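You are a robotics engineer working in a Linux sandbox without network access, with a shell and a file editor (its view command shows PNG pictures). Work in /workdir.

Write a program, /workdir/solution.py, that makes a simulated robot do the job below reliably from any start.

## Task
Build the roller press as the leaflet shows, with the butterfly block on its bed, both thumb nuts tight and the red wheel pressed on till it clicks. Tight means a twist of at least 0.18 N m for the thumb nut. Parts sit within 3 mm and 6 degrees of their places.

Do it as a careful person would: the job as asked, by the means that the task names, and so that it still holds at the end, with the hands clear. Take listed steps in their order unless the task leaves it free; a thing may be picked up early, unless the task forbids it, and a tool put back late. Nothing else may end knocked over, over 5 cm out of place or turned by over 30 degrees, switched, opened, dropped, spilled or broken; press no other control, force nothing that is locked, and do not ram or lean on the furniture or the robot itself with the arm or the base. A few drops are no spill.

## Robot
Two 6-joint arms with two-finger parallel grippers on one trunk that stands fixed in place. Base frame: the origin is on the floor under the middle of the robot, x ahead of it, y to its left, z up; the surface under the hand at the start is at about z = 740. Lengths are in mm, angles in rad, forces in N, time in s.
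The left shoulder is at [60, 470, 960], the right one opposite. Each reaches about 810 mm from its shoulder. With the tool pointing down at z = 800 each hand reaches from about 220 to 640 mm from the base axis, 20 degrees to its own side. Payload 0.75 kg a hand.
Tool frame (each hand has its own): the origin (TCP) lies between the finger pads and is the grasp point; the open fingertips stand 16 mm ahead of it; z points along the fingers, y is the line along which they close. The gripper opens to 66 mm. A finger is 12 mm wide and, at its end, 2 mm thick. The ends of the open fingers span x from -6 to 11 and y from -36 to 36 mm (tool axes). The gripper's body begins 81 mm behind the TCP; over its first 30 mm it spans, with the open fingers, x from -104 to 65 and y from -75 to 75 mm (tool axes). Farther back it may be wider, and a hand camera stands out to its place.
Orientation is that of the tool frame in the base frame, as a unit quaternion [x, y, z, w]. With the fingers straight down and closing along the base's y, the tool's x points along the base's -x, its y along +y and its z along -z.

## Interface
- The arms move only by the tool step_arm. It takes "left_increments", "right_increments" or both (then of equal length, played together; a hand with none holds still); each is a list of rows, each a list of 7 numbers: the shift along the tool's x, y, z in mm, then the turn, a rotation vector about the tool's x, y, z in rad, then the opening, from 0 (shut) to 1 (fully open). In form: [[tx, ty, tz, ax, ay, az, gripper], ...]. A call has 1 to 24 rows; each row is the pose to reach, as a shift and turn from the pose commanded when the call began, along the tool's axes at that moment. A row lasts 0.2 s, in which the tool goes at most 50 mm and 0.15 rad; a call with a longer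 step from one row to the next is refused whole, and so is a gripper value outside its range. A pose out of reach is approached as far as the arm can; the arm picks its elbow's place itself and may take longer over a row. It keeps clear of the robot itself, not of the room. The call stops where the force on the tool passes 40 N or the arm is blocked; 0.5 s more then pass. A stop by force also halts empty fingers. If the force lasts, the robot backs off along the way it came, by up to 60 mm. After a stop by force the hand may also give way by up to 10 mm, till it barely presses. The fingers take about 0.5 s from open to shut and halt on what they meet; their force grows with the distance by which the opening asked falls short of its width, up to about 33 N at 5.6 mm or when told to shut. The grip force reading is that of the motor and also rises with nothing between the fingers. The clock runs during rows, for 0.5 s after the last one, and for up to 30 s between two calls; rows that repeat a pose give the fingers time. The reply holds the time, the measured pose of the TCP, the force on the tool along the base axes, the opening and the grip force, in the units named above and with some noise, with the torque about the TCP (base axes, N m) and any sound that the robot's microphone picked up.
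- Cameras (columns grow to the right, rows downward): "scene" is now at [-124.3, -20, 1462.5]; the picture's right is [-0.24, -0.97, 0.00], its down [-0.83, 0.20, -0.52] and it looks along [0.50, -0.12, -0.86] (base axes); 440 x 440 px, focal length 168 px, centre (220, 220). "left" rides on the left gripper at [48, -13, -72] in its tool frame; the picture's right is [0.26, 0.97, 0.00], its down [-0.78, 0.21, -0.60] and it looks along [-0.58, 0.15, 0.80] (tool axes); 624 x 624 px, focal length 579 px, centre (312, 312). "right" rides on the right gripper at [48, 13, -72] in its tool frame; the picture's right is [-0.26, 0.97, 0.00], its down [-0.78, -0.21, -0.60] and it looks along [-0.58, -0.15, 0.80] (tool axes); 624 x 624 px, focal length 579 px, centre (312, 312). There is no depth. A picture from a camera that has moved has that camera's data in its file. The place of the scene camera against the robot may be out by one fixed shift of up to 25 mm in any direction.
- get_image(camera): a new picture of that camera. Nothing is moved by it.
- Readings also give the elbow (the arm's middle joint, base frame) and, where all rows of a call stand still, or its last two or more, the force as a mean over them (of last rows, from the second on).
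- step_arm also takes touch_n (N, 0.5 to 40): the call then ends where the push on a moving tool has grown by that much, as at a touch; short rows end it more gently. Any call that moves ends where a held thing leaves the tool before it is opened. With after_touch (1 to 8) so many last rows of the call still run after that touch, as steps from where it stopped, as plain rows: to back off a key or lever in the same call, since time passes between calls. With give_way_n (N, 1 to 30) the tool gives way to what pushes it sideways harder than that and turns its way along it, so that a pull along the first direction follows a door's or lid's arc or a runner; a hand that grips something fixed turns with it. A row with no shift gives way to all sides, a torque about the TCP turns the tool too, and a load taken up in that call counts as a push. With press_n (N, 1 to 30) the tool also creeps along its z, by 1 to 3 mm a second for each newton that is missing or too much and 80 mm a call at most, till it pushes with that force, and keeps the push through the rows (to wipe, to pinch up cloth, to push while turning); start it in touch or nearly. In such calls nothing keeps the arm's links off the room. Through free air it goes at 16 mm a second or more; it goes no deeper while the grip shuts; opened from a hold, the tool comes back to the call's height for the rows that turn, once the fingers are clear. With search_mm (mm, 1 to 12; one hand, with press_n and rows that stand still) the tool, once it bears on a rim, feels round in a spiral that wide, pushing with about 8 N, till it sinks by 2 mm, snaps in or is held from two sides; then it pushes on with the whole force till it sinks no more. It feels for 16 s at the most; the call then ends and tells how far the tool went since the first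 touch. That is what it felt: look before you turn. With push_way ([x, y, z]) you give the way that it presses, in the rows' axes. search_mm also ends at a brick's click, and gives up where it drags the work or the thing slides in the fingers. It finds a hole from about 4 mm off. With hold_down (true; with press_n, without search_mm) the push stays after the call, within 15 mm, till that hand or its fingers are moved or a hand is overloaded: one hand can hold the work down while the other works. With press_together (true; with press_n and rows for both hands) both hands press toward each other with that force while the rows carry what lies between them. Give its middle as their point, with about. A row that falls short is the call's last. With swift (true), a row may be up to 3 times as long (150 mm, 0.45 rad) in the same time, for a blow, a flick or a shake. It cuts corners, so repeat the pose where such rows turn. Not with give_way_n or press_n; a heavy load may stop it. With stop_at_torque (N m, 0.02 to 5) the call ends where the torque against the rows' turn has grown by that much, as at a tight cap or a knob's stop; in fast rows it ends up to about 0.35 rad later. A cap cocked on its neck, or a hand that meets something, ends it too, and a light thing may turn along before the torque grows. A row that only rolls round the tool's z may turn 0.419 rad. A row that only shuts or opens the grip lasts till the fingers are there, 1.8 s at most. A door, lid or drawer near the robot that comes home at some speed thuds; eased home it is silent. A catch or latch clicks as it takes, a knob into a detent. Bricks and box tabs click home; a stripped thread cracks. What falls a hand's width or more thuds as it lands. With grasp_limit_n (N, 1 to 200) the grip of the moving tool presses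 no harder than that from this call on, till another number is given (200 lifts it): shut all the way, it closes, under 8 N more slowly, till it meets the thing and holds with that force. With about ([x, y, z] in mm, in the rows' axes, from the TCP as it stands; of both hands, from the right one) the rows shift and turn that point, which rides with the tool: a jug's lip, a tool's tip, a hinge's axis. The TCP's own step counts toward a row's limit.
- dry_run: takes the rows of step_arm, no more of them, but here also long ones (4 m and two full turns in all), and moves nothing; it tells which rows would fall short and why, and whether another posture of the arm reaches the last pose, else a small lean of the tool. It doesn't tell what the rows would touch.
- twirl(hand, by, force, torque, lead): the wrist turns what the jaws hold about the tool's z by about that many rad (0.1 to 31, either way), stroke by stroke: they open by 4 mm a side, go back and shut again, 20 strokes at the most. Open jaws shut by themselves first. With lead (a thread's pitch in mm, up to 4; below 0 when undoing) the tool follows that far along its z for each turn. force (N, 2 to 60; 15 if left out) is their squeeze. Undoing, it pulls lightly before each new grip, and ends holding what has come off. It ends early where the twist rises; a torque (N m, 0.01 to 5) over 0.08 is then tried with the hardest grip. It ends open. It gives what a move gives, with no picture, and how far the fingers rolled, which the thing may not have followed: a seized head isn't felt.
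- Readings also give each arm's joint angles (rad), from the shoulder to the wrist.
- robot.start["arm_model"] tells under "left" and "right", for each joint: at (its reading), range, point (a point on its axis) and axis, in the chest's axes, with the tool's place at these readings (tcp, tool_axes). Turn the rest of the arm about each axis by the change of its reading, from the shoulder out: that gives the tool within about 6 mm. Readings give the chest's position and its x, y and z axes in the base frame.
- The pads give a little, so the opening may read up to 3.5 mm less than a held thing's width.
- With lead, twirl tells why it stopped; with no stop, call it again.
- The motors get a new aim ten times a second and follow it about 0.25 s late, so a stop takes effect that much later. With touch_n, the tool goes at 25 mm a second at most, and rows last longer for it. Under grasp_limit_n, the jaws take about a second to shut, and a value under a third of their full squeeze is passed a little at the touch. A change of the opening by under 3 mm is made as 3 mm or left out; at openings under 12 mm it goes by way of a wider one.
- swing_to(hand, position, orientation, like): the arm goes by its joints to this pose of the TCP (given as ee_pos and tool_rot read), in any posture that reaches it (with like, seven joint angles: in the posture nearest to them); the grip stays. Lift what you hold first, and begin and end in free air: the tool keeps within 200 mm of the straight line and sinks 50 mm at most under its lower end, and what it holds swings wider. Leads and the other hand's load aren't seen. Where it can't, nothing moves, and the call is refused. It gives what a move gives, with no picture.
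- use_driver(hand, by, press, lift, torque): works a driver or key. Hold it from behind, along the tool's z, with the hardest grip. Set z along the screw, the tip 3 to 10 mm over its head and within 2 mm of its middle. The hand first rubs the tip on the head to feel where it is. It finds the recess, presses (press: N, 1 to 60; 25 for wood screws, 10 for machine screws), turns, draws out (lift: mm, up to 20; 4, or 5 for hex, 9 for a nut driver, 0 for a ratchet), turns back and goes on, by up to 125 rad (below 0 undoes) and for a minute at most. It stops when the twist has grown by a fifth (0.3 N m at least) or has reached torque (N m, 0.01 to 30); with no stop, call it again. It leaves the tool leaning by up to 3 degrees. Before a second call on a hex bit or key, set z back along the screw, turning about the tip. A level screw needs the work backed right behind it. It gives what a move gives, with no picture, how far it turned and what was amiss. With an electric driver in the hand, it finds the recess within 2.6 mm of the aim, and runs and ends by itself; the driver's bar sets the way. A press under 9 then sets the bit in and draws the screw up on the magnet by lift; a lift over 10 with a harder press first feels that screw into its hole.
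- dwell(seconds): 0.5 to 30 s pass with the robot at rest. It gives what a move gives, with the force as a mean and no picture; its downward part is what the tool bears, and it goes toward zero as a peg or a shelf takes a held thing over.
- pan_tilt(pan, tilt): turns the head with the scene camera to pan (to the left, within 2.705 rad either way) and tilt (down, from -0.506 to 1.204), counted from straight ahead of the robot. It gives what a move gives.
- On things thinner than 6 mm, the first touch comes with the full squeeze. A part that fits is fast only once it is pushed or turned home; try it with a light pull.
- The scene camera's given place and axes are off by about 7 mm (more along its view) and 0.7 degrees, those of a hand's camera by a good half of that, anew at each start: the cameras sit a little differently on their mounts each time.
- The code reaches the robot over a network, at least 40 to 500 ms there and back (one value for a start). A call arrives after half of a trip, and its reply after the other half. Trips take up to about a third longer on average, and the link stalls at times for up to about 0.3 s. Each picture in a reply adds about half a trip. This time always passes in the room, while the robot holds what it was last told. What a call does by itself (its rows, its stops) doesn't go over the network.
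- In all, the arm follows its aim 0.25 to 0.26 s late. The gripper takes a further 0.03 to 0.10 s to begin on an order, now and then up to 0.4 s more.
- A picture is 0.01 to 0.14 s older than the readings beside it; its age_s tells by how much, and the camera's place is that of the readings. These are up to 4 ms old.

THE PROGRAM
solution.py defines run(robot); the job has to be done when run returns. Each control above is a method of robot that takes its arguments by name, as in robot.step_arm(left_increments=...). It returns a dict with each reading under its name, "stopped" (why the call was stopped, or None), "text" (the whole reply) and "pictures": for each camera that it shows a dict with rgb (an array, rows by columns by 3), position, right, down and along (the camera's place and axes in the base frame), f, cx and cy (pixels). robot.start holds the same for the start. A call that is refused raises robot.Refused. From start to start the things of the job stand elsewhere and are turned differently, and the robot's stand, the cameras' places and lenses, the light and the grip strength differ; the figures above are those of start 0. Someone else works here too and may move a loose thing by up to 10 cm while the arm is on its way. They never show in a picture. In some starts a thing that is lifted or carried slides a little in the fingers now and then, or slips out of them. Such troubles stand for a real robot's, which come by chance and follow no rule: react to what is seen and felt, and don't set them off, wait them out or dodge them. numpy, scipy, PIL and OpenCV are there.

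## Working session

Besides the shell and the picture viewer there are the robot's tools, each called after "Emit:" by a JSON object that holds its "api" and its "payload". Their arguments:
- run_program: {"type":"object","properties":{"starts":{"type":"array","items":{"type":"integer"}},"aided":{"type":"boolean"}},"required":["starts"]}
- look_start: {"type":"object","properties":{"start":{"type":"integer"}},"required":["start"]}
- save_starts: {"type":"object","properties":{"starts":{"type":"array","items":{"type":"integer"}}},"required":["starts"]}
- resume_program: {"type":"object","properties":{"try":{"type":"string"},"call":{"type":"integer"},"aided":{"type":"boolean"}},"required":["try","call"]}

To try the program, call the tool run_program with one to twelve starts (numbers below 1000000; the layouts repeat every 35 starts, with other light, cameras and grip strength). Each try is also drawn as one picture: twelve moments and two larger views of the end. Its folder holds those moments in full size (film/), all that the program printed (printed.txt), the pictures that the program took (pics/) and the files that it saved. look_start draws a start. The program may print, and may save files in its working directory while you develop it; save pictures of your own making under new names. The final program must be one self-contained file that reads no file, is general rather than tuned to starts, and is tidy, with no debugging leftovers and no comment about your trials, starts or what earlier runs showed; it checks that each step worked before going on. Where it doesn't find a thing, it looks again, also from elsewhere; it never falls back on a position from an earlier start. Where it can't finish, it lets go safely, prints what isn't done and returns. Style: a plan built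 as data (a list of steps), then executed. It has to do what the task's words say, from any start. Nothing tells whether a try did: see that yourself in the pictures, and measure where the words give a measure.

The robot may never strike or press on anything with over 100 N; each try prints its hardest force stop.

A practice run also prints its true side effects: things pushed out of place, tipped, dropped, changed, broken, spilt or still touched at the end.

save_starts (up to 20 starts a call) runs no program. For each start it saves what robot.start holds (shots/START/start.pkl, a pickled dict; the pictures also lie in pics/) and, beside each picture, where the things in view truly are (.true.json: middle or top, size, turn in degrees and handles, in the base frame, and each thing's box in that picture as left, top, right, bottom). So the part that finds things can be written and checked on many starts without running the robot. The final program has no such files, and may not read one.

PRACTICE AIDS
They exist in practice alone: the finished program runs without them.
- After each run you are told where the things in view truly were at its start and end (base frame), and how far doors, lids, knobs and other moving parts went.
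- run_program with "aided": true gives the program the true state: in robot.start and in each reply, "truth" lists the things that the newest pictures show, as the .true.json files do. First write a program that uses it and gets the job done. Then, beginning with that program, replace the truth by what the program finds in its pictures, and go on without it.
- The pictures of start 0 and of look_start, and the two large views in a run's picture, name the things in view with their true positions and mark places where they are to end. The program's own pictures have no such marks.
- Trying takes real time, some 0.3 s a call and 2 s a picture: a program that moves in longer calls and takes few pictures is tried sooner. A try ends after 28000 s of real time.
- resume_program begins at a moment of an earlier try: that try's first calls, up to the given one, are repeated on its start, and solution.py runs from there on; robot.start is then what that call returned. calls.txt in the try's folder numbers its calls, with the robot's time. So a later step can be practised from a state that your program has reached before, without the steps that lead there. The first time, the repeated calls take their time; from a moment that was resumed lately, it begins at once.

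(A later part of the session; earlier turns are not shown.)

```bash
cd /workdir/dev; cat main.py parts.py x_try.py x_spy.py x_dev.py flow.py mk.py
```

```text
from job import *


def plan_for(job):
    """The whole job as a list of steps: what each is to achieve, the action, and what that acts on."""
    plan = [("find the base", job.get_bearings), ("find the parts", job.survey)]
    nuts = [step for step in job.steps if step.kind is NUT]
    for stage in (job.steps[:4], job.steps[4:]):
        plan.append(("bring the base within reach", job.site_base, stage))
        for step in stage:
            plan.append((f"fit the {step.kind.name}", job.fit, step))
            plan += [(f"see to the {earlier.kind.name} again", job.fit, earlier) for earlier in step.under]
            plan += [("tighten the thumb nut", job.fit, nut) for nut in nuts if step is nuts[-1]]
    return plan


def run(robot):
    job = Job(robot)
    plan = plan_for(job)
    while plan and job.persist(*plan[0][1:]):
        plan.pop(0)
    clear = job.persist(job.stand_clear, tries=3)
    undone = [name for name, *_ in plan] + ["take the hands clear"] * (not clear)
    print("Not done: " + "; ".join(undone) if undone else "The press is built.")
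from shape import *

UP = (0, 0, 1)
UPRIGHT = np.eye(3)
RODS = ((68, 16), (-68, -16))


def flat(outline, axis, at):
    return np.insert(np.array(outline, float), axis, at, axis=1)


def base_shape():
    outline = rounded(85, 70, 8)
    end = prism(np.vstack([outline[outline[:, 0] > 0], [(54.5, 70), (54.5, -70)]]), 2, 0, 20)
    plate = (mirrored([end] + mirrored([box(20.5, 54.5, 28.5, 70, 0, 20)], 1), 0)
             + mirrored([box(-20.5, 20.5, 56.5, 70, 0, 20), box(-20.5, 20.5, 28.5, 43.5, 0, 20)], 1)
             + [box(-39.5, 39.5, -28.5, 28.5, 0, 20), box(-54.5, 54.5, -70, 70, 0, 8)])
    rods = [np.vstack([prism(circle(4, x, y, 16), 2, 20, 125), flat(circle(3, x, y, 16), 2, 128)]) for x, y in RODS]
    label = flat([(-76, -62.7), (-32, -62.7), (-32, -46.3), (-76, -46.3)], 2, 20)
    return Shape(plate + rods, ["green"] * len(plate) + [""], [(label, UP, "warm")], step=3)


def cheek_shape():
    prong = prism([(8.1, 26), (28, 26), (28, 100), (10.1, 100), (8.1, 98)], 0, -7, 7)
    return Shape(mirrored([prong], 1) + [box(-7, 7, -28, 28, 0, 26)], ["green"])


def rest_shape():
    head = prism([(-20, 33), (20, 33), (34, 48), (34, 55), (-34, 55), (-34, 48)], 1, -6, 6)
    ear = prism([(29, 55), (34, 55), (34, 61), (30.6, 61), (29, 59.4)], 1, -6, 6)
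    return Shape([box(-20, 20, -6, 6, 0, 33), head] + mirrored([ear], 0), ["white"])


def slider_shape(height, paint, notch_below):
    """A bearing or a pressure block: a notched body between two flanges."""
    (y0, z0), (y1, z1), y2 = (2.1, height - 10.6), (4.6, height - 7), 6.4
    halves = ([(0, 0), (7.7, 0), (7.7, z0), (0, z0)], [(y0, z0), (7.7, z0), (7.7, z1), (y1, z1)],
              [(y1, z1), (7.7, z1), (7.7, height), (y2, height)])
    pieces = [prism(half, 0, -10.5, 10.5) for half in halves] + mirrored([box(7.8, 10.5, 7.7, 13, 0, height)], 0)
    pieces = [piece * (1, 1, -1) + (0, 0, height) if notch_below else piece for piece in mirrored(pieces, 1)]
    return Shape(pieces, [paint], step=1.5)


def roller_shape(reach, paint):
    return Shape([prism(circle(15, n=32), 0, -33.2, 33.2), prism(circle(4, n=16), 0, -59.7, reach)], [paint, "steel"], spin=0)


def bed_shape():
    frame = [box(-26, 26, -79.4, -75.4, 8.2, 12), box(-26, 26, -37.4, -33.4, 8.2, 12)] + mirrored([box(22, 26, -75.4, -37.4, 8.2, 12)], 0)
    return Shape([box(-28, 28, -85, 85, 0, 8.2)] + frame, ["dark"], step=2.5)


def block_shape():
    wing = np.array([(1.6, 8.3), (5, 11.4), (10, 13.7), (14, 13.9), (16.5, 12.7), (17.8, 10.6), (16.9, 6.2), (13.3, 1.9),
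                     (8.3, -1.1), (11.6, -6.8), (12, -9.6), (10.7, -11.7), (7.6, -12.2), (4, -10.4), (2, -8.6)])
    butterfly = flat(np.vstack([wing, wing[::-1] * (-1, 1)]), 2, 13.5)
    return Shape([box(-20.8, 20.8, -17.8, 17.8, 0, 11.6)], ["warm"], [(butterfly, UP, "teal")])


def bridge_shape():
    holes = [(flat(circle(4.7, x, y, 12), 2, 10), UP, "") for x, y in RODS]
    return Shape([prism(rounded(82, 25, 6), 2, 0, 10)], ["green"], holes, step=2.5)


def nut_shape():
    rings = ((12.25, 0), (12.85, 1.4), (12.85, 12.5), (12.45, 13.9), (11.55, 15))
    return Shape([np.vstack([flat(circle(radius), 2, z) for radius, z in rings])], ["gold"], step=1.5, spin=2)


def wheel_shape():
    disc = np.vstack([prism(circle(radius, n=32), 0, -x, x) for radius, x in ((24.6, 7), (24.3, 8.2), (23.6, 9))])
    return Shape([disc], ["red"], [(flat(circle(4.4, n=12), 0, -9), (-1, 0, 0), "")], spin=0)


def finger_pieces():
    """One finger; y counts from half the opening."""
    tip = flat([(-0.7, 0), (9.2, 0), (9.2, 2), (-0.7, 2)], 2, 15.1)
    waist = flat([(-17, 4.4), (18, 4.4), (18, 21.5), (-17, 21.5)], 2, -29)
    return [np.vstack([tip, waist]), np.vstack([waist, box(-29, 31, 6.5, 29, -62, -52)]), box(-21, 21, 8, 30, -81, -62)]


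def palm_pieces(*sides):
    housing = prism([(-28, -152), (-28, -125), (-62, -122), (-95, -101), (-115, -122), (-75, -155)], 1, -23, 23)
    return [box(-24, 26, -75, 75, -107, -81), box(-28, 24, -20, 20, -200, -107), housing,
            *(box(26, 68, 0, 28 * side, -95, -66) for side in sides)]


class Kind:
    """A sort of thing: its shape, the patch of paint it is spotted by, how it may lie and be pinched."""

    def __init__(self, name, count, shape, patch, pinches=(), lies=(UPRIGHT,), same_turned=True, rocks=False, askew=180):
        self.name, self.count, self.shape, self.pinches, self.lies, self.rocks = name, count, shape, pinches, lies, rocks
        self.paint, self.girth, self.patch = patch[0], patch[1], np.array(patch[2:] or shape.middle, float)
        self.same_turned, self.fixed = same_turned, askew < 180
        self.twins = [pose(R=rot("z", yaw)) for yaw in (0, 180)[:1 + same_turned]]
        if shape.spin is not None:
            self.twins = [twin @ pose(R=rot("xyz"[shape.spin], a)) for twin in self.twins for a in range(0, 360, 15)]
        tilts = [rot("zxz", (-a, 20, a)) for a in range(0, 360, 60) if rocks]
        turns = [rot("z", yaw) @ lie for lie in [*lies, *tilts] for yaw in range(-askew, askew + 1, 10)]
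        turns = {self.looks(R): R for R in turns}.values()
        self.stances = [pose((0, 0, self.rise(pose(R=R)) - (R @ shape.middle)[2]), R) for R in turns]
        self.height = apply(self.stances[0], self.patch)[2]

    def looks(self, R):
        """A key that is the same for turns that cannot be told apart."""
        axes = slice(None) if self.shape.spin is None else self.shape.spin
        return min(tuple((R @ twin[:3, :3])[:, axes].round(1).flat) for twin in self.twins)

    def rise(self, T):
        """About how high the middle stands over the table, turned as in T."""
        return 4 - ((self.shape.corners - self.shape.middle) @ T[2, :3]).min()


def pinches(across, width, *points, cost=0.0):
    """Ways to pinch across an axis, with the fingers' ends 5 mm beyond each point."""
    return [(across, width, point, cost) for point in points]


def slider_pinches(height, other):
    return (pinches(0, 21, (0, 0, height)) + pinches(0, 21, (0, 5, height), (0, 0, other), cost=0.7)
            + pinches(1, 26, (9, 0, 14), cost=2))


ON_SIDES = (UPRIGHT, rot("y", 90), rot("x", 90), rot("x", 180))
BOARD = Kind("board", 2, Shape([box(-150, 150, -125, 125, 0, 6)], ["grey"], step=5), ("grey", 130), askew=20)
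LEAFLET = Kind("leaflet", 1, Shape([prism([(0, 0), (1, 0), (126, 269), (125, 269)], 1, -210, 210)], ["paper"], step=8),
               ("paper", 170), same_turned=False, askew=30)
BASE = Kind("base", 1, base_shape(), ("green", 80, 0, 0, 20), pinches(1, 13.5, (0, 63.2, 15.5), (0, -63.2, 15.5)),
            same_turned=False)
CHEEK = Kind("cheek", 2, cheek_shape(), ("green", 35), pinches(1, 56, (0, 0, 84)) + pinches(0, 14, (0, 18, 84), cost=1.5),
             (UPRIGHT, rot("y", 90)))
BEARING = Kind("bearing", 2, slider_shape(20, "gold", False), ("gold", 16),
               slider_pinches(8, 14), ON_SIDES, rocks=True)
DRIVE = Kind("drive roller", 1, roller_shape(96, "steel"), ("steel", 25, 0, 0, 0), pinches(1, 30, (2, 0, -3)),
             same_turned=False)
REST = Kind("bed rest", 2, rest_shape(), ("white", 30), pinches(1, 12, (0, 0, 47)) + pinches(1, 12, (24, 0, 50), cost=0.7)
            + pinches(0, 40, (0, 4, 11), cost=3), (UPRIGHT, rot("x", 90)))
BED = Kind("bed", 1, bed_shape(), ("dark", 45), pinches(0, 56, (0, 0, 6.5)) + pinches(0, 56, (0, -35, 6.5), (0, 35, 6.5), cost=0.5)
           + pinches(0, 56, (0, -67, 6.5), (0, 70, 6.5), cost=3) + pinches(0, 56, (0, 0, 9), (0, -35, 9), cost=4), same_turned=False, rocks=True)
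BLOCK = Kind("butterfly block", 1, block_shape(), ("teal", 14, 0, 0, 13), pinches(0, 42, (0, 0, 11)) + pinches(1, 36, (0, 0, 11)),
             same_turned=False, rocks=True)
ROLLER = Kind("top roller", 1, roller_shape(59.7, "blue"), ("blue", 25), pinches(1, 30, (0, 0, -3)))
PRESSER = Kind("pressure block", 2, slider_shape(26, "black", True), ("black", 17),
               slider_pinches(20, 14), ON_SIDES, rocks=True)
BRIDGE = Kind("bridge", 1, bridge_shape(), ("green", 45), pinches(1, 50, (0, 0, 7)) + pinches(1, 50, (25, 0, 7), cost=1))
NUT = Kind("thumb nut", 2, nut_shape(), ("gold", 13), pinches(1, 25, (0, 0, 9.5)) + pinches(1, 25, (0, 0, 12), cost=1.5), same_turned=False, rocks=True)
WHEEL = Kind("wheel", 1, wheel_shape(), ("red", 24), pinches(1, 49, (0, 0, -3)), (UPRIGHT, rot("y", 90), rot("y", -90)),
             same_turned=False)
PARTS = (BASE, WHEEL, ROLLER, BLOCK, BRIDGE, CHEEK, NUT, BEARING, BED, REST, DRIVE, PRESSER)


class Step:
    """A step of the leaflet: a part, its place on the base, and how it gets there.

    The part comes in against the direction way, guided by the part of the earlier step host (else by the base)
    over the last travel mm. It has found the guide once it is in by bite mm, is lined up anew where the guide
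    narrows, ledge mm before its place, and is let go short mm before it. In its place it has some play, in mm
    along the base's axes and in degrees. It bears on the parts of the earlier steps under, which are seen to again after it."""

    def __init__(self, kind, at, travel, host=None, short=0.0, ledge=0.0, way=UP, bite=2.2, play=((0.5, 0.5, 0.3), 1),
                 ending="seat", under=()):
        self.kind, self.place, self.travel, self.short, self.way = kind, pose(at), travel, short, np.array(way, float)
        self.host, self.bite, self.ledge, self.play, self.ending, self.under = host, bite, ledge, spread(*play), ending, under
        self.thing, self.unfastened = None, ending != "seat"
        self.seen = self.misses = self.visits = 0


def leaflet_steps():
    cheeks = [Step(CHEEK, (x, 0, 8), 12) for x in (47, -47)]
    drive = Step(DRIVE, (0, 0, 48), 64, ledge=21, play=((3, 0.4, 0.4), 0.3))
    bed = Step(BED, (0, 0, 63), 6, play=((0.8, 9, 0.3), 1))
    top = Step(ROLLER, (0, 0, 86), 26, play=((3, 0.4, 0.4), 0.3), under=[bed])
    return [
        *cheeks,
        *(Step(BEARING, (x, 0, 34), 74, cheek) for x, cheek in zip((47, -47), cheeks)),
        drive,
        *(Step(REST, (0, y, 8), 12) for y in (50, -50)),
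        bed,
        Step(BLOCK, (0, -56.4, 71), 4, bed, bite=1.5, under=[bed]),
        top,
        *(Step(PRESSER, (x, 0, 80), 28, cheek, short=9, under=[top]) for x, cheek in zip((47, -47), cheeks)),
        Step(BRIDGE, (0, 0, 108), 20.5),
        *(Step(NUT, (*rod, 118), 10, bite=1.2, ending="screw") for rod in RODS),
        Step(WHEEL, (93, 0, 48), 15, drive, way=(1, 0, 0), bite=9, ending="press_on", under=[bed]),
    ]
START = int((re.findall(r'start(\d+)', os.getcwd()) or [0])[-1])
LIMIT = 3200
def run(robot):
    S = begin(robot, Job)
    plan = plan_for(S)
    try:
        S.at = getattr(S, 'at', -1) + 0
        for S.at in range(max(S.at, 0), len(plan)):
            if SPY.clock > LIMIT or not S.persist(*plan[S.at][1:], tries=5): say('GIVE UP'); break
        else: S.at += 1
        S.persist(S.stand_clear, tries=2)
    except Exception: say(traceback.format_exc()); print(traceback.format_exc()[-300:])
    print('left:', len(plan) - S.at, plan[S.at][0] if S.at < len(plan) else '')
def f1(v): return ' '.join(f'{x:.1f}' for x in np.ravel(v))
def cur():
    return getattr(JOB, 'step', None)
def rel(t):
    st = cur()
    if st is not None and st.thing is t and np.linalg.norm((JOB.target(st) - t.pose())[:3, 3]) < 110: return 'off ' + f1(six(inv(JOB.target(st)) @ t.pose()))
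    return f1(six(t.pose()))
def _watch(self, eye, *things):
    picture = self.look(eye); fits = []
    for t in things:
        fits.append(self.world.match(picture, t))
    overlay(self.world, picture, f'o{SPY.n:04d}', list(things))
    say('  see', eye.name[0], ' | '.join(f'{t.kind.name[:5]} ' + (f'e{f.edges*100:.0f} p{f.paint*100:.0f} s{f.share*100:.0f} u{f.surprise:.0f}' if f else 'none') for t, f in zip(things, fits)), rel(things[-1]))
    if SPY.truth:
        with open('truth.txt', 'a') as f: print(SPY.n, [(t['name'], t['centre'], t.get('yaw'), t.get('tilt')) for t in SPY.truth], file=f)
    return fits
Hands.watch = _watch
spy_on(World, 'review', after=lambda w, r, p: overlay(w, p, f'o{SPY.n:04d}'))
def _exam(w, f, p, t):
    if sys._getframe(2).f_code.co_name != 'review':
        overlay(w, p, f'o{SPY.n:04d}', [t]); say('  exam', t.kind.name, f'e{f.edges*100:.0f} p{f.paint*100:.0f} s{f.share*100:.0f} u{f.surprise:.0f}' if f else 'none', rel(t))
spy_on(World, 'examine', after=_exam)
spy_on(World, 'forget', before=lambda w, t: say('FORGET', t.kind.name, f1(t.middle())))
spy_on(World, 'fit_slid', after=lambda w, r, p, t, f: r and say('  SLID', f'{f.quality:.2f}->{r.quality:.2f}'))
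spy_on(World, 'fit_shoved', after=lambda w, r, p, t, f: r and t.credit > 1 and say('  SHOVED', t.kind.name, f'{f.quality:.2f}->{r.quality:.2f}'))
def state(a): return f'{[rel(t) for t in JOB.held(a)]} F {f1(a.force)} w {a.width}'
spy_on(Hands, 'release', before=lambda s, a, *r: say('release', state(a)))
spy_on(Body, 'advance', after=lambda b, r, a, p, t, *x, **k: say('   adv', state(a) if JOB.held(a) else f1(t - apply(a.tool(), p))))
spy_on(Job, 'site_base', after=lambda s, r, p: (say('SITED', f1(six(s.base.pose()))), checkpoint('sited')))
spy_on(Job, 'drag_base', before=lambda s, T: say('DRAG', f1(six(s.base.pose())), 'to', f1(six(T))))
spy_on(Scout, 'survey', after=lambda s, r: say('SURVEY', [(k.name, len(s.loose(k, .4))) for k in (*PARTS, BOARD) if len(s.loose(k, .4)) != k.count]))
def _sent(b, r, aims, **k):
    with open('motors.txt', 'a') as f:
        for a in aims: print(SPY.n, int(a.name == 'left'), *a.q, *a.aim, *a.way, *b.reply[a.name + '_ft_force'], *b.reply[a.name + '_torque'], a.width, file=f)
spy_on(Body, 'send', after=_sent)
def _trouble(self, *a): say('TROUBLE', *a); Exception.__init__(self, *a)
Trouble.__init__ = _trouble
START = int((re.findall(r'start(\d+)', os.getcwd()) or [0])[-1])

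def lean(T): return round(np.degrees(np.arccos(-T[2, 2])))
spy_on(Hands, 'clasp', before=lambda s, a, t, b, k: say('take', a.name, t.kind.name, 'lean', lean(b.tools[k]), 'w', b.options[k][0].width, f1(six(t.pose()))), after=lambda s, r, a, t, b, k: say('  took', a.width, f1(six(inv(a.tool()) @ t.pose() @ r))))
spy_on(Job, 'bring', after=lambda s, r, st, out, *a, **k: say(f'   bring {out}', state(st.thing.carrier)))
spy_on(Job, 'attend', after=lambda s, r, st, out, *x: say('  attend eyes', len(s.eyes), 'q', f1(st.thing.carrier.q)))
spy_on(Job, 'enter', after=lambda s, r, st, a: say('  ENTERED' if r else '  not in', st.kind.name, f1(a)))
spy_on(World, 'retrieve', after=lambda w, r, p, b: say('RETRIEVE', r and round(r.edges, 2), f1(six(b.pose()))))
def tool_off(a): return f1(six(inv(JOB.target(cur())) @ a.tool() @ PAD))
spy_on(Body, 'orbit', after=lambda b, r, a, x, p, w: say(f'    roll {x:.2f} q {a.q[5]:.3f} tw {a.twist:.3f} w {a.width} F', f1(a.force), '|', tool_off(a)))
spy_on(Job, 'wind_on', after=lambda s, r, st, a, n: say(f'  stroke {np.mean(r[-2:]):.3f} of {n:.3f}'))
def _strive(b, r, aims):
    if len(aims) > 1 and cur() is not None and cur().kind is WHEEL: say('   push', *[f'{a.name[0]} F {f1(a.force @ JOB.base.pose()[:3, :3])} at {tool_off(a)} w {a.width}' for a in aims])
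spy_on(Body, 'strive', after=_strive)
def _fit(s, st): s.step = st; say('STEP', s.steps.index(st), st.kind.name)
spy_on(Job, 'fit', before=_fit, after=lambda s, r, st: (say('DONE', st.kind.name, rel(st.thing)), checkpoint(st.kind.name)))
spy_on(Job, 'behold', after=lambda s, r, st: say('BEHOLD', r, len(s.eyes), round(st.seen, 2)))
for name in ('screw', 'press_on'): spy_on(Job, name, before=lambda s, st: checkpoint('before ' + st.ending))
import os, re, sys, time, pickle, io, base64, zlib, traceback
from PIL import Image
np.set_printoptions(precision=2, suppress=True, linewidth=200)
cv2.setNumThreads(1)
G_ = globals()
def _names():
    out = {}
    for k, v in list(G_.items()):
        if isinstance(v, (Kind, Solid)) or (isinstance(v, type) and v.__module__ == Kind.__module__): out[id(v)] = k
        if isinstance(v, Kind): out[id(v.shape)] = k + '.shape'
    return out
def dumps(obj, robot):
    N = _names(); N[id(robot)] = 'ROBOT'; f = io.BytesIO(); p = pickle.Pickler(f)
    p.persistent_id = lambda o: N.get(id(o))
    class P(pickle.Pickler):
        def persistent_id(self, o): return N.get(id(o))
    P(f).dump(obj); return f.getvalue()
def loads(b, robot):
    class U(pickle.Unpickler):
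        def persistent_load(self, k): return robot if k == 'ROBOT' else eval(k, G_)
    return U(io.BytesIO(b)).load()
class Spy:
    """Counts calls and logs them."""
    def __init__(self, robot, n=0):
        self.r, self.n, self.start, self.Refused, self.truth, self.clock = robot, n, robot.start, robot.Refused, robot.start.get('truth'), 0
        self.f, self.seen = open('log.txt', 'w'), set()
    def log(self, *a): print(f'[{self.n} {self.clock:.0f}]', *a, file=self.f, flush=True)
    def __getattr__(self, name):
        def call(**k):
            self.n += 1
            r = getattr(self.r, name)(**k)
            self.clock = r.get('clock', self.clock)
            if name == 'get_image': self.truth = r.get('truth')
            odd = [l for l in r['text'].split('\n') if l.strip() and not l.startswith(('left_', 'right_', 'chest', 'head', 'clock')) and 'joints allow' not in l]
            if name != 'get_image' and (r.get('stopped') or [l for l in odd if re.sub(r'[-\d.]+', '', l) not in self.seen or re.search('click|thud|crack|reach|left the', l)] or name == 'twirl'):
                self.log(name, {a: b for a, b in k.items() if name == 'twirl'}, 'STOP:' + str(r['stopped']) if r.get('stopped') else '', '|'.join(odd))
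                self.seen |= {re.sub(r'[-\d.]+', '', l) for l in odd}
            return r
        return call
def overlay(w, pic, name, things=None):
    im = cv2.resize(pic.rgb, None, fx=1.5, fy=1.5, interpolation=cv2.INTER_CUBIC)
    for t in things or [t for t in w.real() if t.kind is not BOARD]:
        u = pic.edge_lines(t.shape, inv(pic.pose()) @ t.pose(), w.blockers(pic, t), 400)[0]
        for p in (u + .5) * 1.5 - .5: cv2.circle(im, tuple((p * 16).astype(int)), 12, (255, 0, 255), -1, cv2.LINE_AA, 4)
    Image.fromarray(im if pic.eye.name == 'scene' else im[::-1, ::-1]).save(name + '.jpg', quality=88)
def say(*a): SPY.log(*a)
def ypr(T): return Rotation.from_matrix(T[:3, :3]).as_euler('xyz', True)
def six(T): return np.r_[T[:3, 3], ypr(T)].round(1)
def spy_on(cls, name, after=None, before=None):
    f = getattr(cls, name)
    def g(self, *a, **k):
        if before: before(self, *a, **k)
        r = f(self, *a, **k)
        if after: after(self, r, *a, **k)
        return r
    setattr(cls, name, g)
def begin(robot, make):
    global SPY, JOB
    if 'STATE' in G_:
        SPY = Spy(robot, STATE_N); JOB = loads(open(STATE, 'rb').read(), SPY)
    else:
        SPY = Spy(robot); JOB = make(SPY)
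    return JOB
def checkpoint(tag):
    open(f'cp_{SPY.n}.pkl', 'wb').write(dumps(JOB, SPY)); say('CHECKPOINT', tag, f'cpu {time.process_time():.0f}')
"""Flow test with a perfect kinematic robot and no vision:  python3 flow.py layouts..."""
from fakeworld import *
from main import *
import job as J, hands as H, traceback
class F: verdict=.4;quality=.8;share=.8;good=True;surprise=0
World.forget=lambda *a:None
World.match=World.examine=lambda s,p,t:F
Scout.look=lambda s,e:None
Arm.pressing=lambda s,q,f,rub=1:s.aim
Arm.at_ease=lambda s:s.aim
Body.regain=lambda s,a:setattr(a,'adrift',False)
Arm.lag=lambda s:np.zeros(6)
LOG=[]
def send(self,aims,**k):
    for a,rows in aims.items():
        P=chain(np.array([a.aim,*rows]))[-1]
        d=np.array([untwist(inv(x)@y) for x,y in zip(P,P[1:])])
        pure=abs(d[:,:5]).max()<1e-6;assert abs(rows[-1][5]-a.aim[5])<3.1 or len(rows)>24
        assert np.linalg.norm(d[:,:3],axis=1).max()<50 and np.linalg.norm(d[:,3:],axis=1).max()<(.41 if pure else .15),'row too long'
        assert not pure or abs(rows[-1][5]-a.aim[5])<3.1
        S.clock+=.2*len(rows)+.8*(1+len(rows)//24)
        a.aim=rows[-1];q=a.aim
        for _ in range(3): q=a.aim-a.lead(q,a.way)
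        a.q=q
        if a.opening==0: a.width=a.want
        else: a.width=a.opening
        names=[x.name for x in traceback.extract_stack()]
        a.twist=0
        if 'wind_on' in names and S.offset(S.step)[0]<.9: a.twist=-.35
        if 'push_home' in names: self.clicks+=1;S.expect(S.step,5)
        if not S.held(a) and not {'travel','clasp','grip','relax','push_home','screw'}&set(names):
            g=S.room(a).gap(movers(a,a.q,[]),2)
            if g<.5: LOG.append(f'!{names[-4]}{g:.1f}'+str([(i,k,round(Room([o[:2]]).gap([m],2),1),o[0].radius.round()) for i,o in enumerate(S.room(a).obstacles) for k,m in enumerate(movers(a,a.q,[])) if Room([o[:2]]).gap([m],2)<.5]))
Body.send=send
tk=Hands.clasp
def clasp(s,a,t,b,k):
    a.want=b.options[k][0].width;LOG.append(f'{a.name[0]}{np.degrees(np.arccos(-b.tools[k][2,2]*.999999)):.0f}');return tk(s,a,t,b,k)
Hands.clasp=clasp
db=Job.drag_base
def drag(s,T):
    db(s,T);LOG.append(f'({T[0,3]:.0f},{T[1,3]:.0f},{yaw_of(T):.0f})')
Job.drag_base=drag
at=Job.attend
def attend(s,st,out,*k):
    at(s,st,out,*k);LOG.append(f'q{st.thing.carrier.q[2]:.2f}'+('' if len(s.eyes)>1 else '-BLIND'))
Job.attend=attend
for i in map(int,sys.argv[1:]):
    t0=time.time();B,W=world_of(i)
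    class R:
        start=B.robot.start
        class Refused(Exception): pass
    S=Job(R);S.body,S.world,S.belief,S.clock=B,W,B.belief,0
    S.lenses={a:Picture(R.start['pictures'][a.name],a,[]) for a in B.arms}
    W.of(BASE)[0].place.value[2,3]=742
    for a in B.arms: a.adrift=False;B.follow(a,[parked(a)])
    W.stands=[apply(t.pose(),t.shape.corners) for t in W.real() if t.kind in (CHEEK,REST,DRIVE,ROLLER,WHEEL,BED,BRIDGE)]
    LOG.clear();ok=True
    for name,action,*st in plan_for(S)[2:]:
        if st and action==S.fit: S.step=st[0]
        if name.startswith('fit'):
            st0=st[0];LOG.append('|'+st0.kind.name[:2])
            if not S.loose(st0.kind):
                t=Thing(st0.kind,S.belief,st0.place,spread(1,1));t.carrier=S.base;t.credit=2;W.things.append(t);st0.thing=t;LOG.append('?');continue
        if not (ok:=S.persist(action,*st,tries=2)): break
    S.persist(S.stand_clear,tries=1)
    print(i,ok,' '.join(LOG),f'{S.clock:.0f}s cpu{time.time()-t0:.0f}',flush=True)
import sys
from build import build
mods='geo belief arm body shape parts sight world reach layout scout'.split()+[m for m in ('hands','job') if __import__('os').path.exists(f'/workdir/dev/{m}.py')]
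head='import os\nos.environ["OPENBLAS_NUM_THREADS"]="1"\n'
extra=''
if len(sys.argv)>3:
    import glob
    extra=f"\nSTATE='{glob.glob(f'/workdir/runs/{sys.argv[2]}*/cp_{sys.argv[3]}.pkl')[0]}';STATE_N={sys.argv[3]}\n"
build(mods+['main','x_dev','x_spy',sys.argv[1]],extra=extra,head=head)
```

```bash
cd /workdir/dev; cat body.py hands.py
```

```text
from arm import *


class Trouble(Exception):
    """Something did not go as planned; the step may be tried again."""


class Body:
    """Moves the arms and keeps their readings up to date."""

    def __init__(self, robot):
        self.robot, self.belief = robot, Belief()
        self.arms = [Arm(name, self.belief, robot.start) for name in ("left", "right")]
        self.left, self.right = self.arms
        self.reply, self.clicks = robot.start, 0

    def other(self, arm):
        return self.right if arm is self.left else self.left

    def note(self, reply):
        self.reply = reply
        self.clicks += "click" in reply["text"] or "snap" in reply["text"]
        for arm in self.arms:
            arm.read(reply)
        return reply

    def send(self, aims):
        """Sends rows of aims for one arm or both."""
        for first in range(0, max(map(len, aims.values())), 24):
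            batch = {arm: rows[first:first + 24] for arm, rows in aims.items()}
            rows = {arm.name + "_increments": arm.rows(batch[arm], arm.opening) for arm in batch}
            reply = self.note(self.robot.step_arm(**rows))
            if reply["stopped"]:
                for arm in self.arms:
                    arm.aim, arm.adrift = arm.q, True
                raise Trouble(reply["stopped"])
            if "out of reach" in reply["text"]:
                for arm in batch:
                    arm.aim, arm.adrift = arm.q + arm.lead(arm.q, arm.way), True
                raise Trouble("the arm fell short of its pose")
            for arm in batch:
                arm.aim = batch[arm][-1]

    def regain(self, arm):
        """Sets the aim anew, to where the arm is, after the robot has changed it by itself. For free air only."""
        aim = arm.at_ease()
        T = arm.shoulder @ chain(aim)[-1]
        self.note(self.robot.swing_to(hand=arm.name, position=T[:3, 3].tolist(),
                                      orientation=Rotation.from_matrix(T[:3, :3]).as_quat().tolist(),
                                      like=np.insert(aim * arm.signs, 2, 0).tolist()))
        arm.aim, arm.way, arm.adrift = aim, np.zeros(6), False

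    def follow(self, arm, path, speed=30.0, load=0):
        """Moves along a path of joint angles."""
        if np.isnan(path).any():
            raise Trouble("a pose is out of reach")
        aims, arm.way = arm.aims(paced([arm.q, *path], speed), load)
        self.send({arm: aims})

    def line(self, arm, T, speed=12.0):
        """Moves the tool straight to a pose."""
        self.follow(arm, arm.joints(np.array([between(arm.tool(), T, k / 6) for k in range(1, 7)])), speed)

    def retreat(self, arm, by):
        """Shifts the tool, and leans it toward the shoulder as far as the arm's reach calls for."""
        T = arm.tool()
        axis = unit(np.cross((0, 0, 1), (arm.shoulder - T)[:3, 3])) @ T[:3, :3]
        goals = np.array([shifted(T @ twist(np.r_[0, 0, 0, axis * lean]), by) for lean in (0, 0.1, 0.2, 0.35)])
        self.line(arm, goals[np.isnan(arm.joints(goals)[:, 0]).argmin()], 7)

    def advance(self, arm, point, target, way):
        """Takes a point of the tool to a target ahead. If the hand points that way, the light joints alone steer."""
        T = arm.tool()
        by, steers = target - apply(T, point), T[:3, 2] @ way > 0.67
        q = arm.joints(shifted(T, way * (by @ way) if steers else by))
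        if steers and not np.isnan(q).any():
            q += arm.swerve(q, point, target - apply(arm.tool(q), point), way)
        self.follow(arm, [q], 4.0)

    def strive(self, aims):
        """Shifts the aims of one arm or both, in step."""
        count = max(len(paced([arm.aim, aim], 12)) for arm, aim in aims.items())
        self.send({arm: np.linspace(arm.aim, aim, count + 1)[1:] for arm, aim in aims.items()})

    def relax(self, *arms):
        self.strive({arm: arm.at_ease() for arm in arms})

    def roll(self, arm, angle):
        """Turns a hand about its own axis, by at most half a turn, till its last joint aims at an angle."""
        count = int(abs(angle - arm.aim[5]) / 0.35) + 1
        self.send({arm: np.linspace(arm.aim, [*arm.aim[:5], angle], count + 1)[1:]})

    def orbit(self, arm, angle, point, axis):
        """Turns a hand about an axis through a point of the tool, till its last joint aims at an angle."""
        count = int(abs(angle - arm.aim[5]) / 0.141) + 1
        turns = np.linspace(0, angle - arm.aim[5], count + 1)[1:, None] * np.eye(6)[5]
        drifts = apply(arm.tool(), point) - [apply(arm.tool(arm.q + turn), point) for turn in turns]
        self.send({arm: [arm.aim + turn + arm.swerve(arm.q + turn, point, drift, axis) for turn, drift in zip(turns, drifts)]})

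    def grip(self, arm, opening):
        arm.opening = opening
        self.send({arm: [arm.aim]})
from scout import *


class Hands(Scout):
    """Takes things up and puts them down, by sight."""

    def watch(self, eye, *things):
        """Takes a picture and measures the things in it; gives their fits."""
        picture = self.look(eye)
        return [self.world.match(picture, thing) for thing in things]

    def inspect(self, eye, thing):
        """Makes sure from close by that a loose thing lies as was thought."""
        before = thing.pose()
        fit = self.world.examine(self.look(eye), thing)
        if fit is None or fit.quality < 0.33:
            self.world.forget(thing)
            raise Trouble(f"the {thing.kind.name} is not where it was")
        if unlike(thing.shape, before, thing.pose(), 12, 15):
            raise Trouble(f"the {thing.kind.name} lies otherwise than it seemed")

    def clasp(self, arm, thing, berth, k):
        """Shuts a hand on a thing as an option of its berth has it; gives the tool's pose in the thing's frame."""
        grasp = berth.options[k][0]
        hand = berth.twin(k) @ grasp.T
        ready = lambda back: thing.pose() @ hand @ pose((0, 0, -back))
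        self.intent = [berth.tools[k]]
        self.go(arm, arm.joints(ready(BACK_OFF)))
        (self.inspect if thing.carrier is None else self.watch)(arm, thing)
        arm.opening = berth.opening(k)
        self.body.line(arm, ready(18), 6)
        self.watch(arm, thing)
        self.body.line(arm, ready(0), 5)
        miss = np.linalg.norm((inv(ready(0)) @ arm.tool())[:3, 3] * (1, 0.6, 0.6))
        if miss > 6:
            raise Trouble(f"the hand does not get to the {thing.kind.name}")
        if miss > 1.5:
            self.body.advance(arm, (0, 0, 0), ready(0)[:3, 3], ready(0)[:3, 2])
        self.body.relax(arm)
        self.body.grip(arm, 0)
        if not -5 < arm.width - grasp.width < 1.3:
            thing.unsettle(5, 10)
            raise Trouble(f"the {thing.kind.name} is not between the fingers")
        return hand

    def take(self, arm, thing, berth, k):
        """Takes hold of a thing, which the fingers draw square and into their middle."""
        hand = self.clasp(arm, thing, berth, k)
        thing.hand_to(arm)
        thing.width, thing.opening, thing.way_out = arm.width, berth.opening(k), berth.way
        self.belief.loosen(thing.place, grip_cov(inv(hand), (0.7, 3, 0.7), (4, 1.5, 4)))
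        J = np.zeros((6, len(self.belief.cov)))
        J[:, thing.place.at] = adjoint(thing.place.value)
        self.belief.impose(J, -untwist(thing.place.value @ hand), spread((1e3, 0.5, 1e3), (1, 1e3, 1)))

    def check_grip(self, arm, thing, hold):
        """Makes sure that a thing is still between the fingers, and about as it was planned for."""
        if arm.width < thing.width - 6:
            raise Trouble(f"the {thing.kind.name} has slipped out")
        thing.slide(1, 1.5)
        self.watch(arm, thing)
        if np.linalg.norm(untwist(inv(PAD) @ thing.place.value @ inv(hold) @ PAD) / spread(7, 12)) > 1:
            raise Trouble(f"the {thing.kind.name} has slid in the fingers")

    def release(self, arm, opening, carrier=None):
        """Lets go of what a hand holds, and draws the hand back."""
        self.body.relax(arm)
        for thing in self.held(arm):
            thing.hand_to(carrier)
        self.body.grip(arm, opening)
        self.body.retreat(arm, -BACK_OFF * arm.tool()[:3, 2])
        self.body.grip(arm, OPEN)

    def carry(self, carry):
        """Takes a thing up, if it is not in the hand yet, and brings it to the start of its way into a berth."""
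        arm, thing, place = carry.arm, carry.thing, carry.place
        loose = thing.carrier is None
        if loose:
            self.take(arm, thing, carry.pick, carry.taking)
            thing.turn(carry.pick.twin(carry.taking))
        thing.turn(inv(place.twin(carry.putting)))
        hold = thing.place.value
        if loose:
            self.body.retreat(arm, (0, 0, LIFT))
            self.draw_back(arm)
            self.check_grip(arm, thing, hold)
        self.intent = [place.tools[carry.putting]]
        self.go(arm, arm.joints(shifted(place.T, place.way * place.travel) @ inv(thing.place.value)))
        self.check_grip(arm, thing, hold)
        thing.opening, thing.way_out = place.opening(carry.putting), place.way

    def set_down(self, carry):
        """Stands a held thing on the spot that it hangs over."""
        arm, thing = carry.arm, carry.thing
        self.body.line(arm, shifted(carry.place.T, (0, 0, -2.5)) @ inv(thing.place.value), 4)
        self.release(arm, thing.opening)
        thing.unsettle(2, 3)
        self.world.examine(self.look(arm), thing)

    def draw_back(self, arm):
        """Takes a hand, with what it holds, clear of the things that it is among."""
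        for _ in range(4):
            held = self.held(arm)
            if self.room(arm).gap(movers(arm, arm.q, held), 2) >= 2:
                return
            self.body.retreat(arm, 22 * (held[0].way_out if held else -arm.tool()[:3, 2]))

    def haul(self, arm, base, stops):
        """Drags the base over the table through some poses."""
        hold = inv(base.place.value)
        for T in stops:
            for _ in range(3):
                self.body.follow(arm, [arm.joints(T @ hold)], 6, load=0.9 * arm.lag())
                if np.linalg.norm(untwist(inv(T @ hold) @ arm.tool()) / spread(14, 9)) < 1:
                    break
            else:
                return

    def observe(self, arm, thing, host, poses, bearings):
        """Turns the other hand's camera on a held thing at the first of its poses to come, clear of them all."""
        tools = [T @ inv(thing.place.value) for T in poses]
        also = [(SWEEP, tool) for tool in tools if thing.kind is NUT] + arm_solids(arm)
        also += [solid for tool in (*tools, tools[-1] @ pose((0, 0, -BACK_OFF))) for solid in hand_solids(tool, OPEN, arm.name)]
        focus = apply(poses[0], thing.shape.middle * (1, 1, 0))
        return self.face(self.body.other(arm), focus, [(thing.shape, poses[0]), (host.shape, host.pose())], also, bearings)


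def turn_between(shape, A, B):
    """The angle in degrees between two poses of a shape."""
    if shape.spin is not None:
        return np.degrees(np.arccos(min(A[:3, shape.spin] @ B[:3, shape.spin], 1)))
    return np.degrees(np.linalg.norm(untwist(inv(A) @ B)[3:]))


def unlike(shape, A, B, mm, degrees):
    """Whether two poses of a shape differ by more than so much."""
    return np.linalg.norm(apply(A, shape.middle) - apply(B, shape.middle)) > mm or turn_between(shape, A, B) > degrees
```

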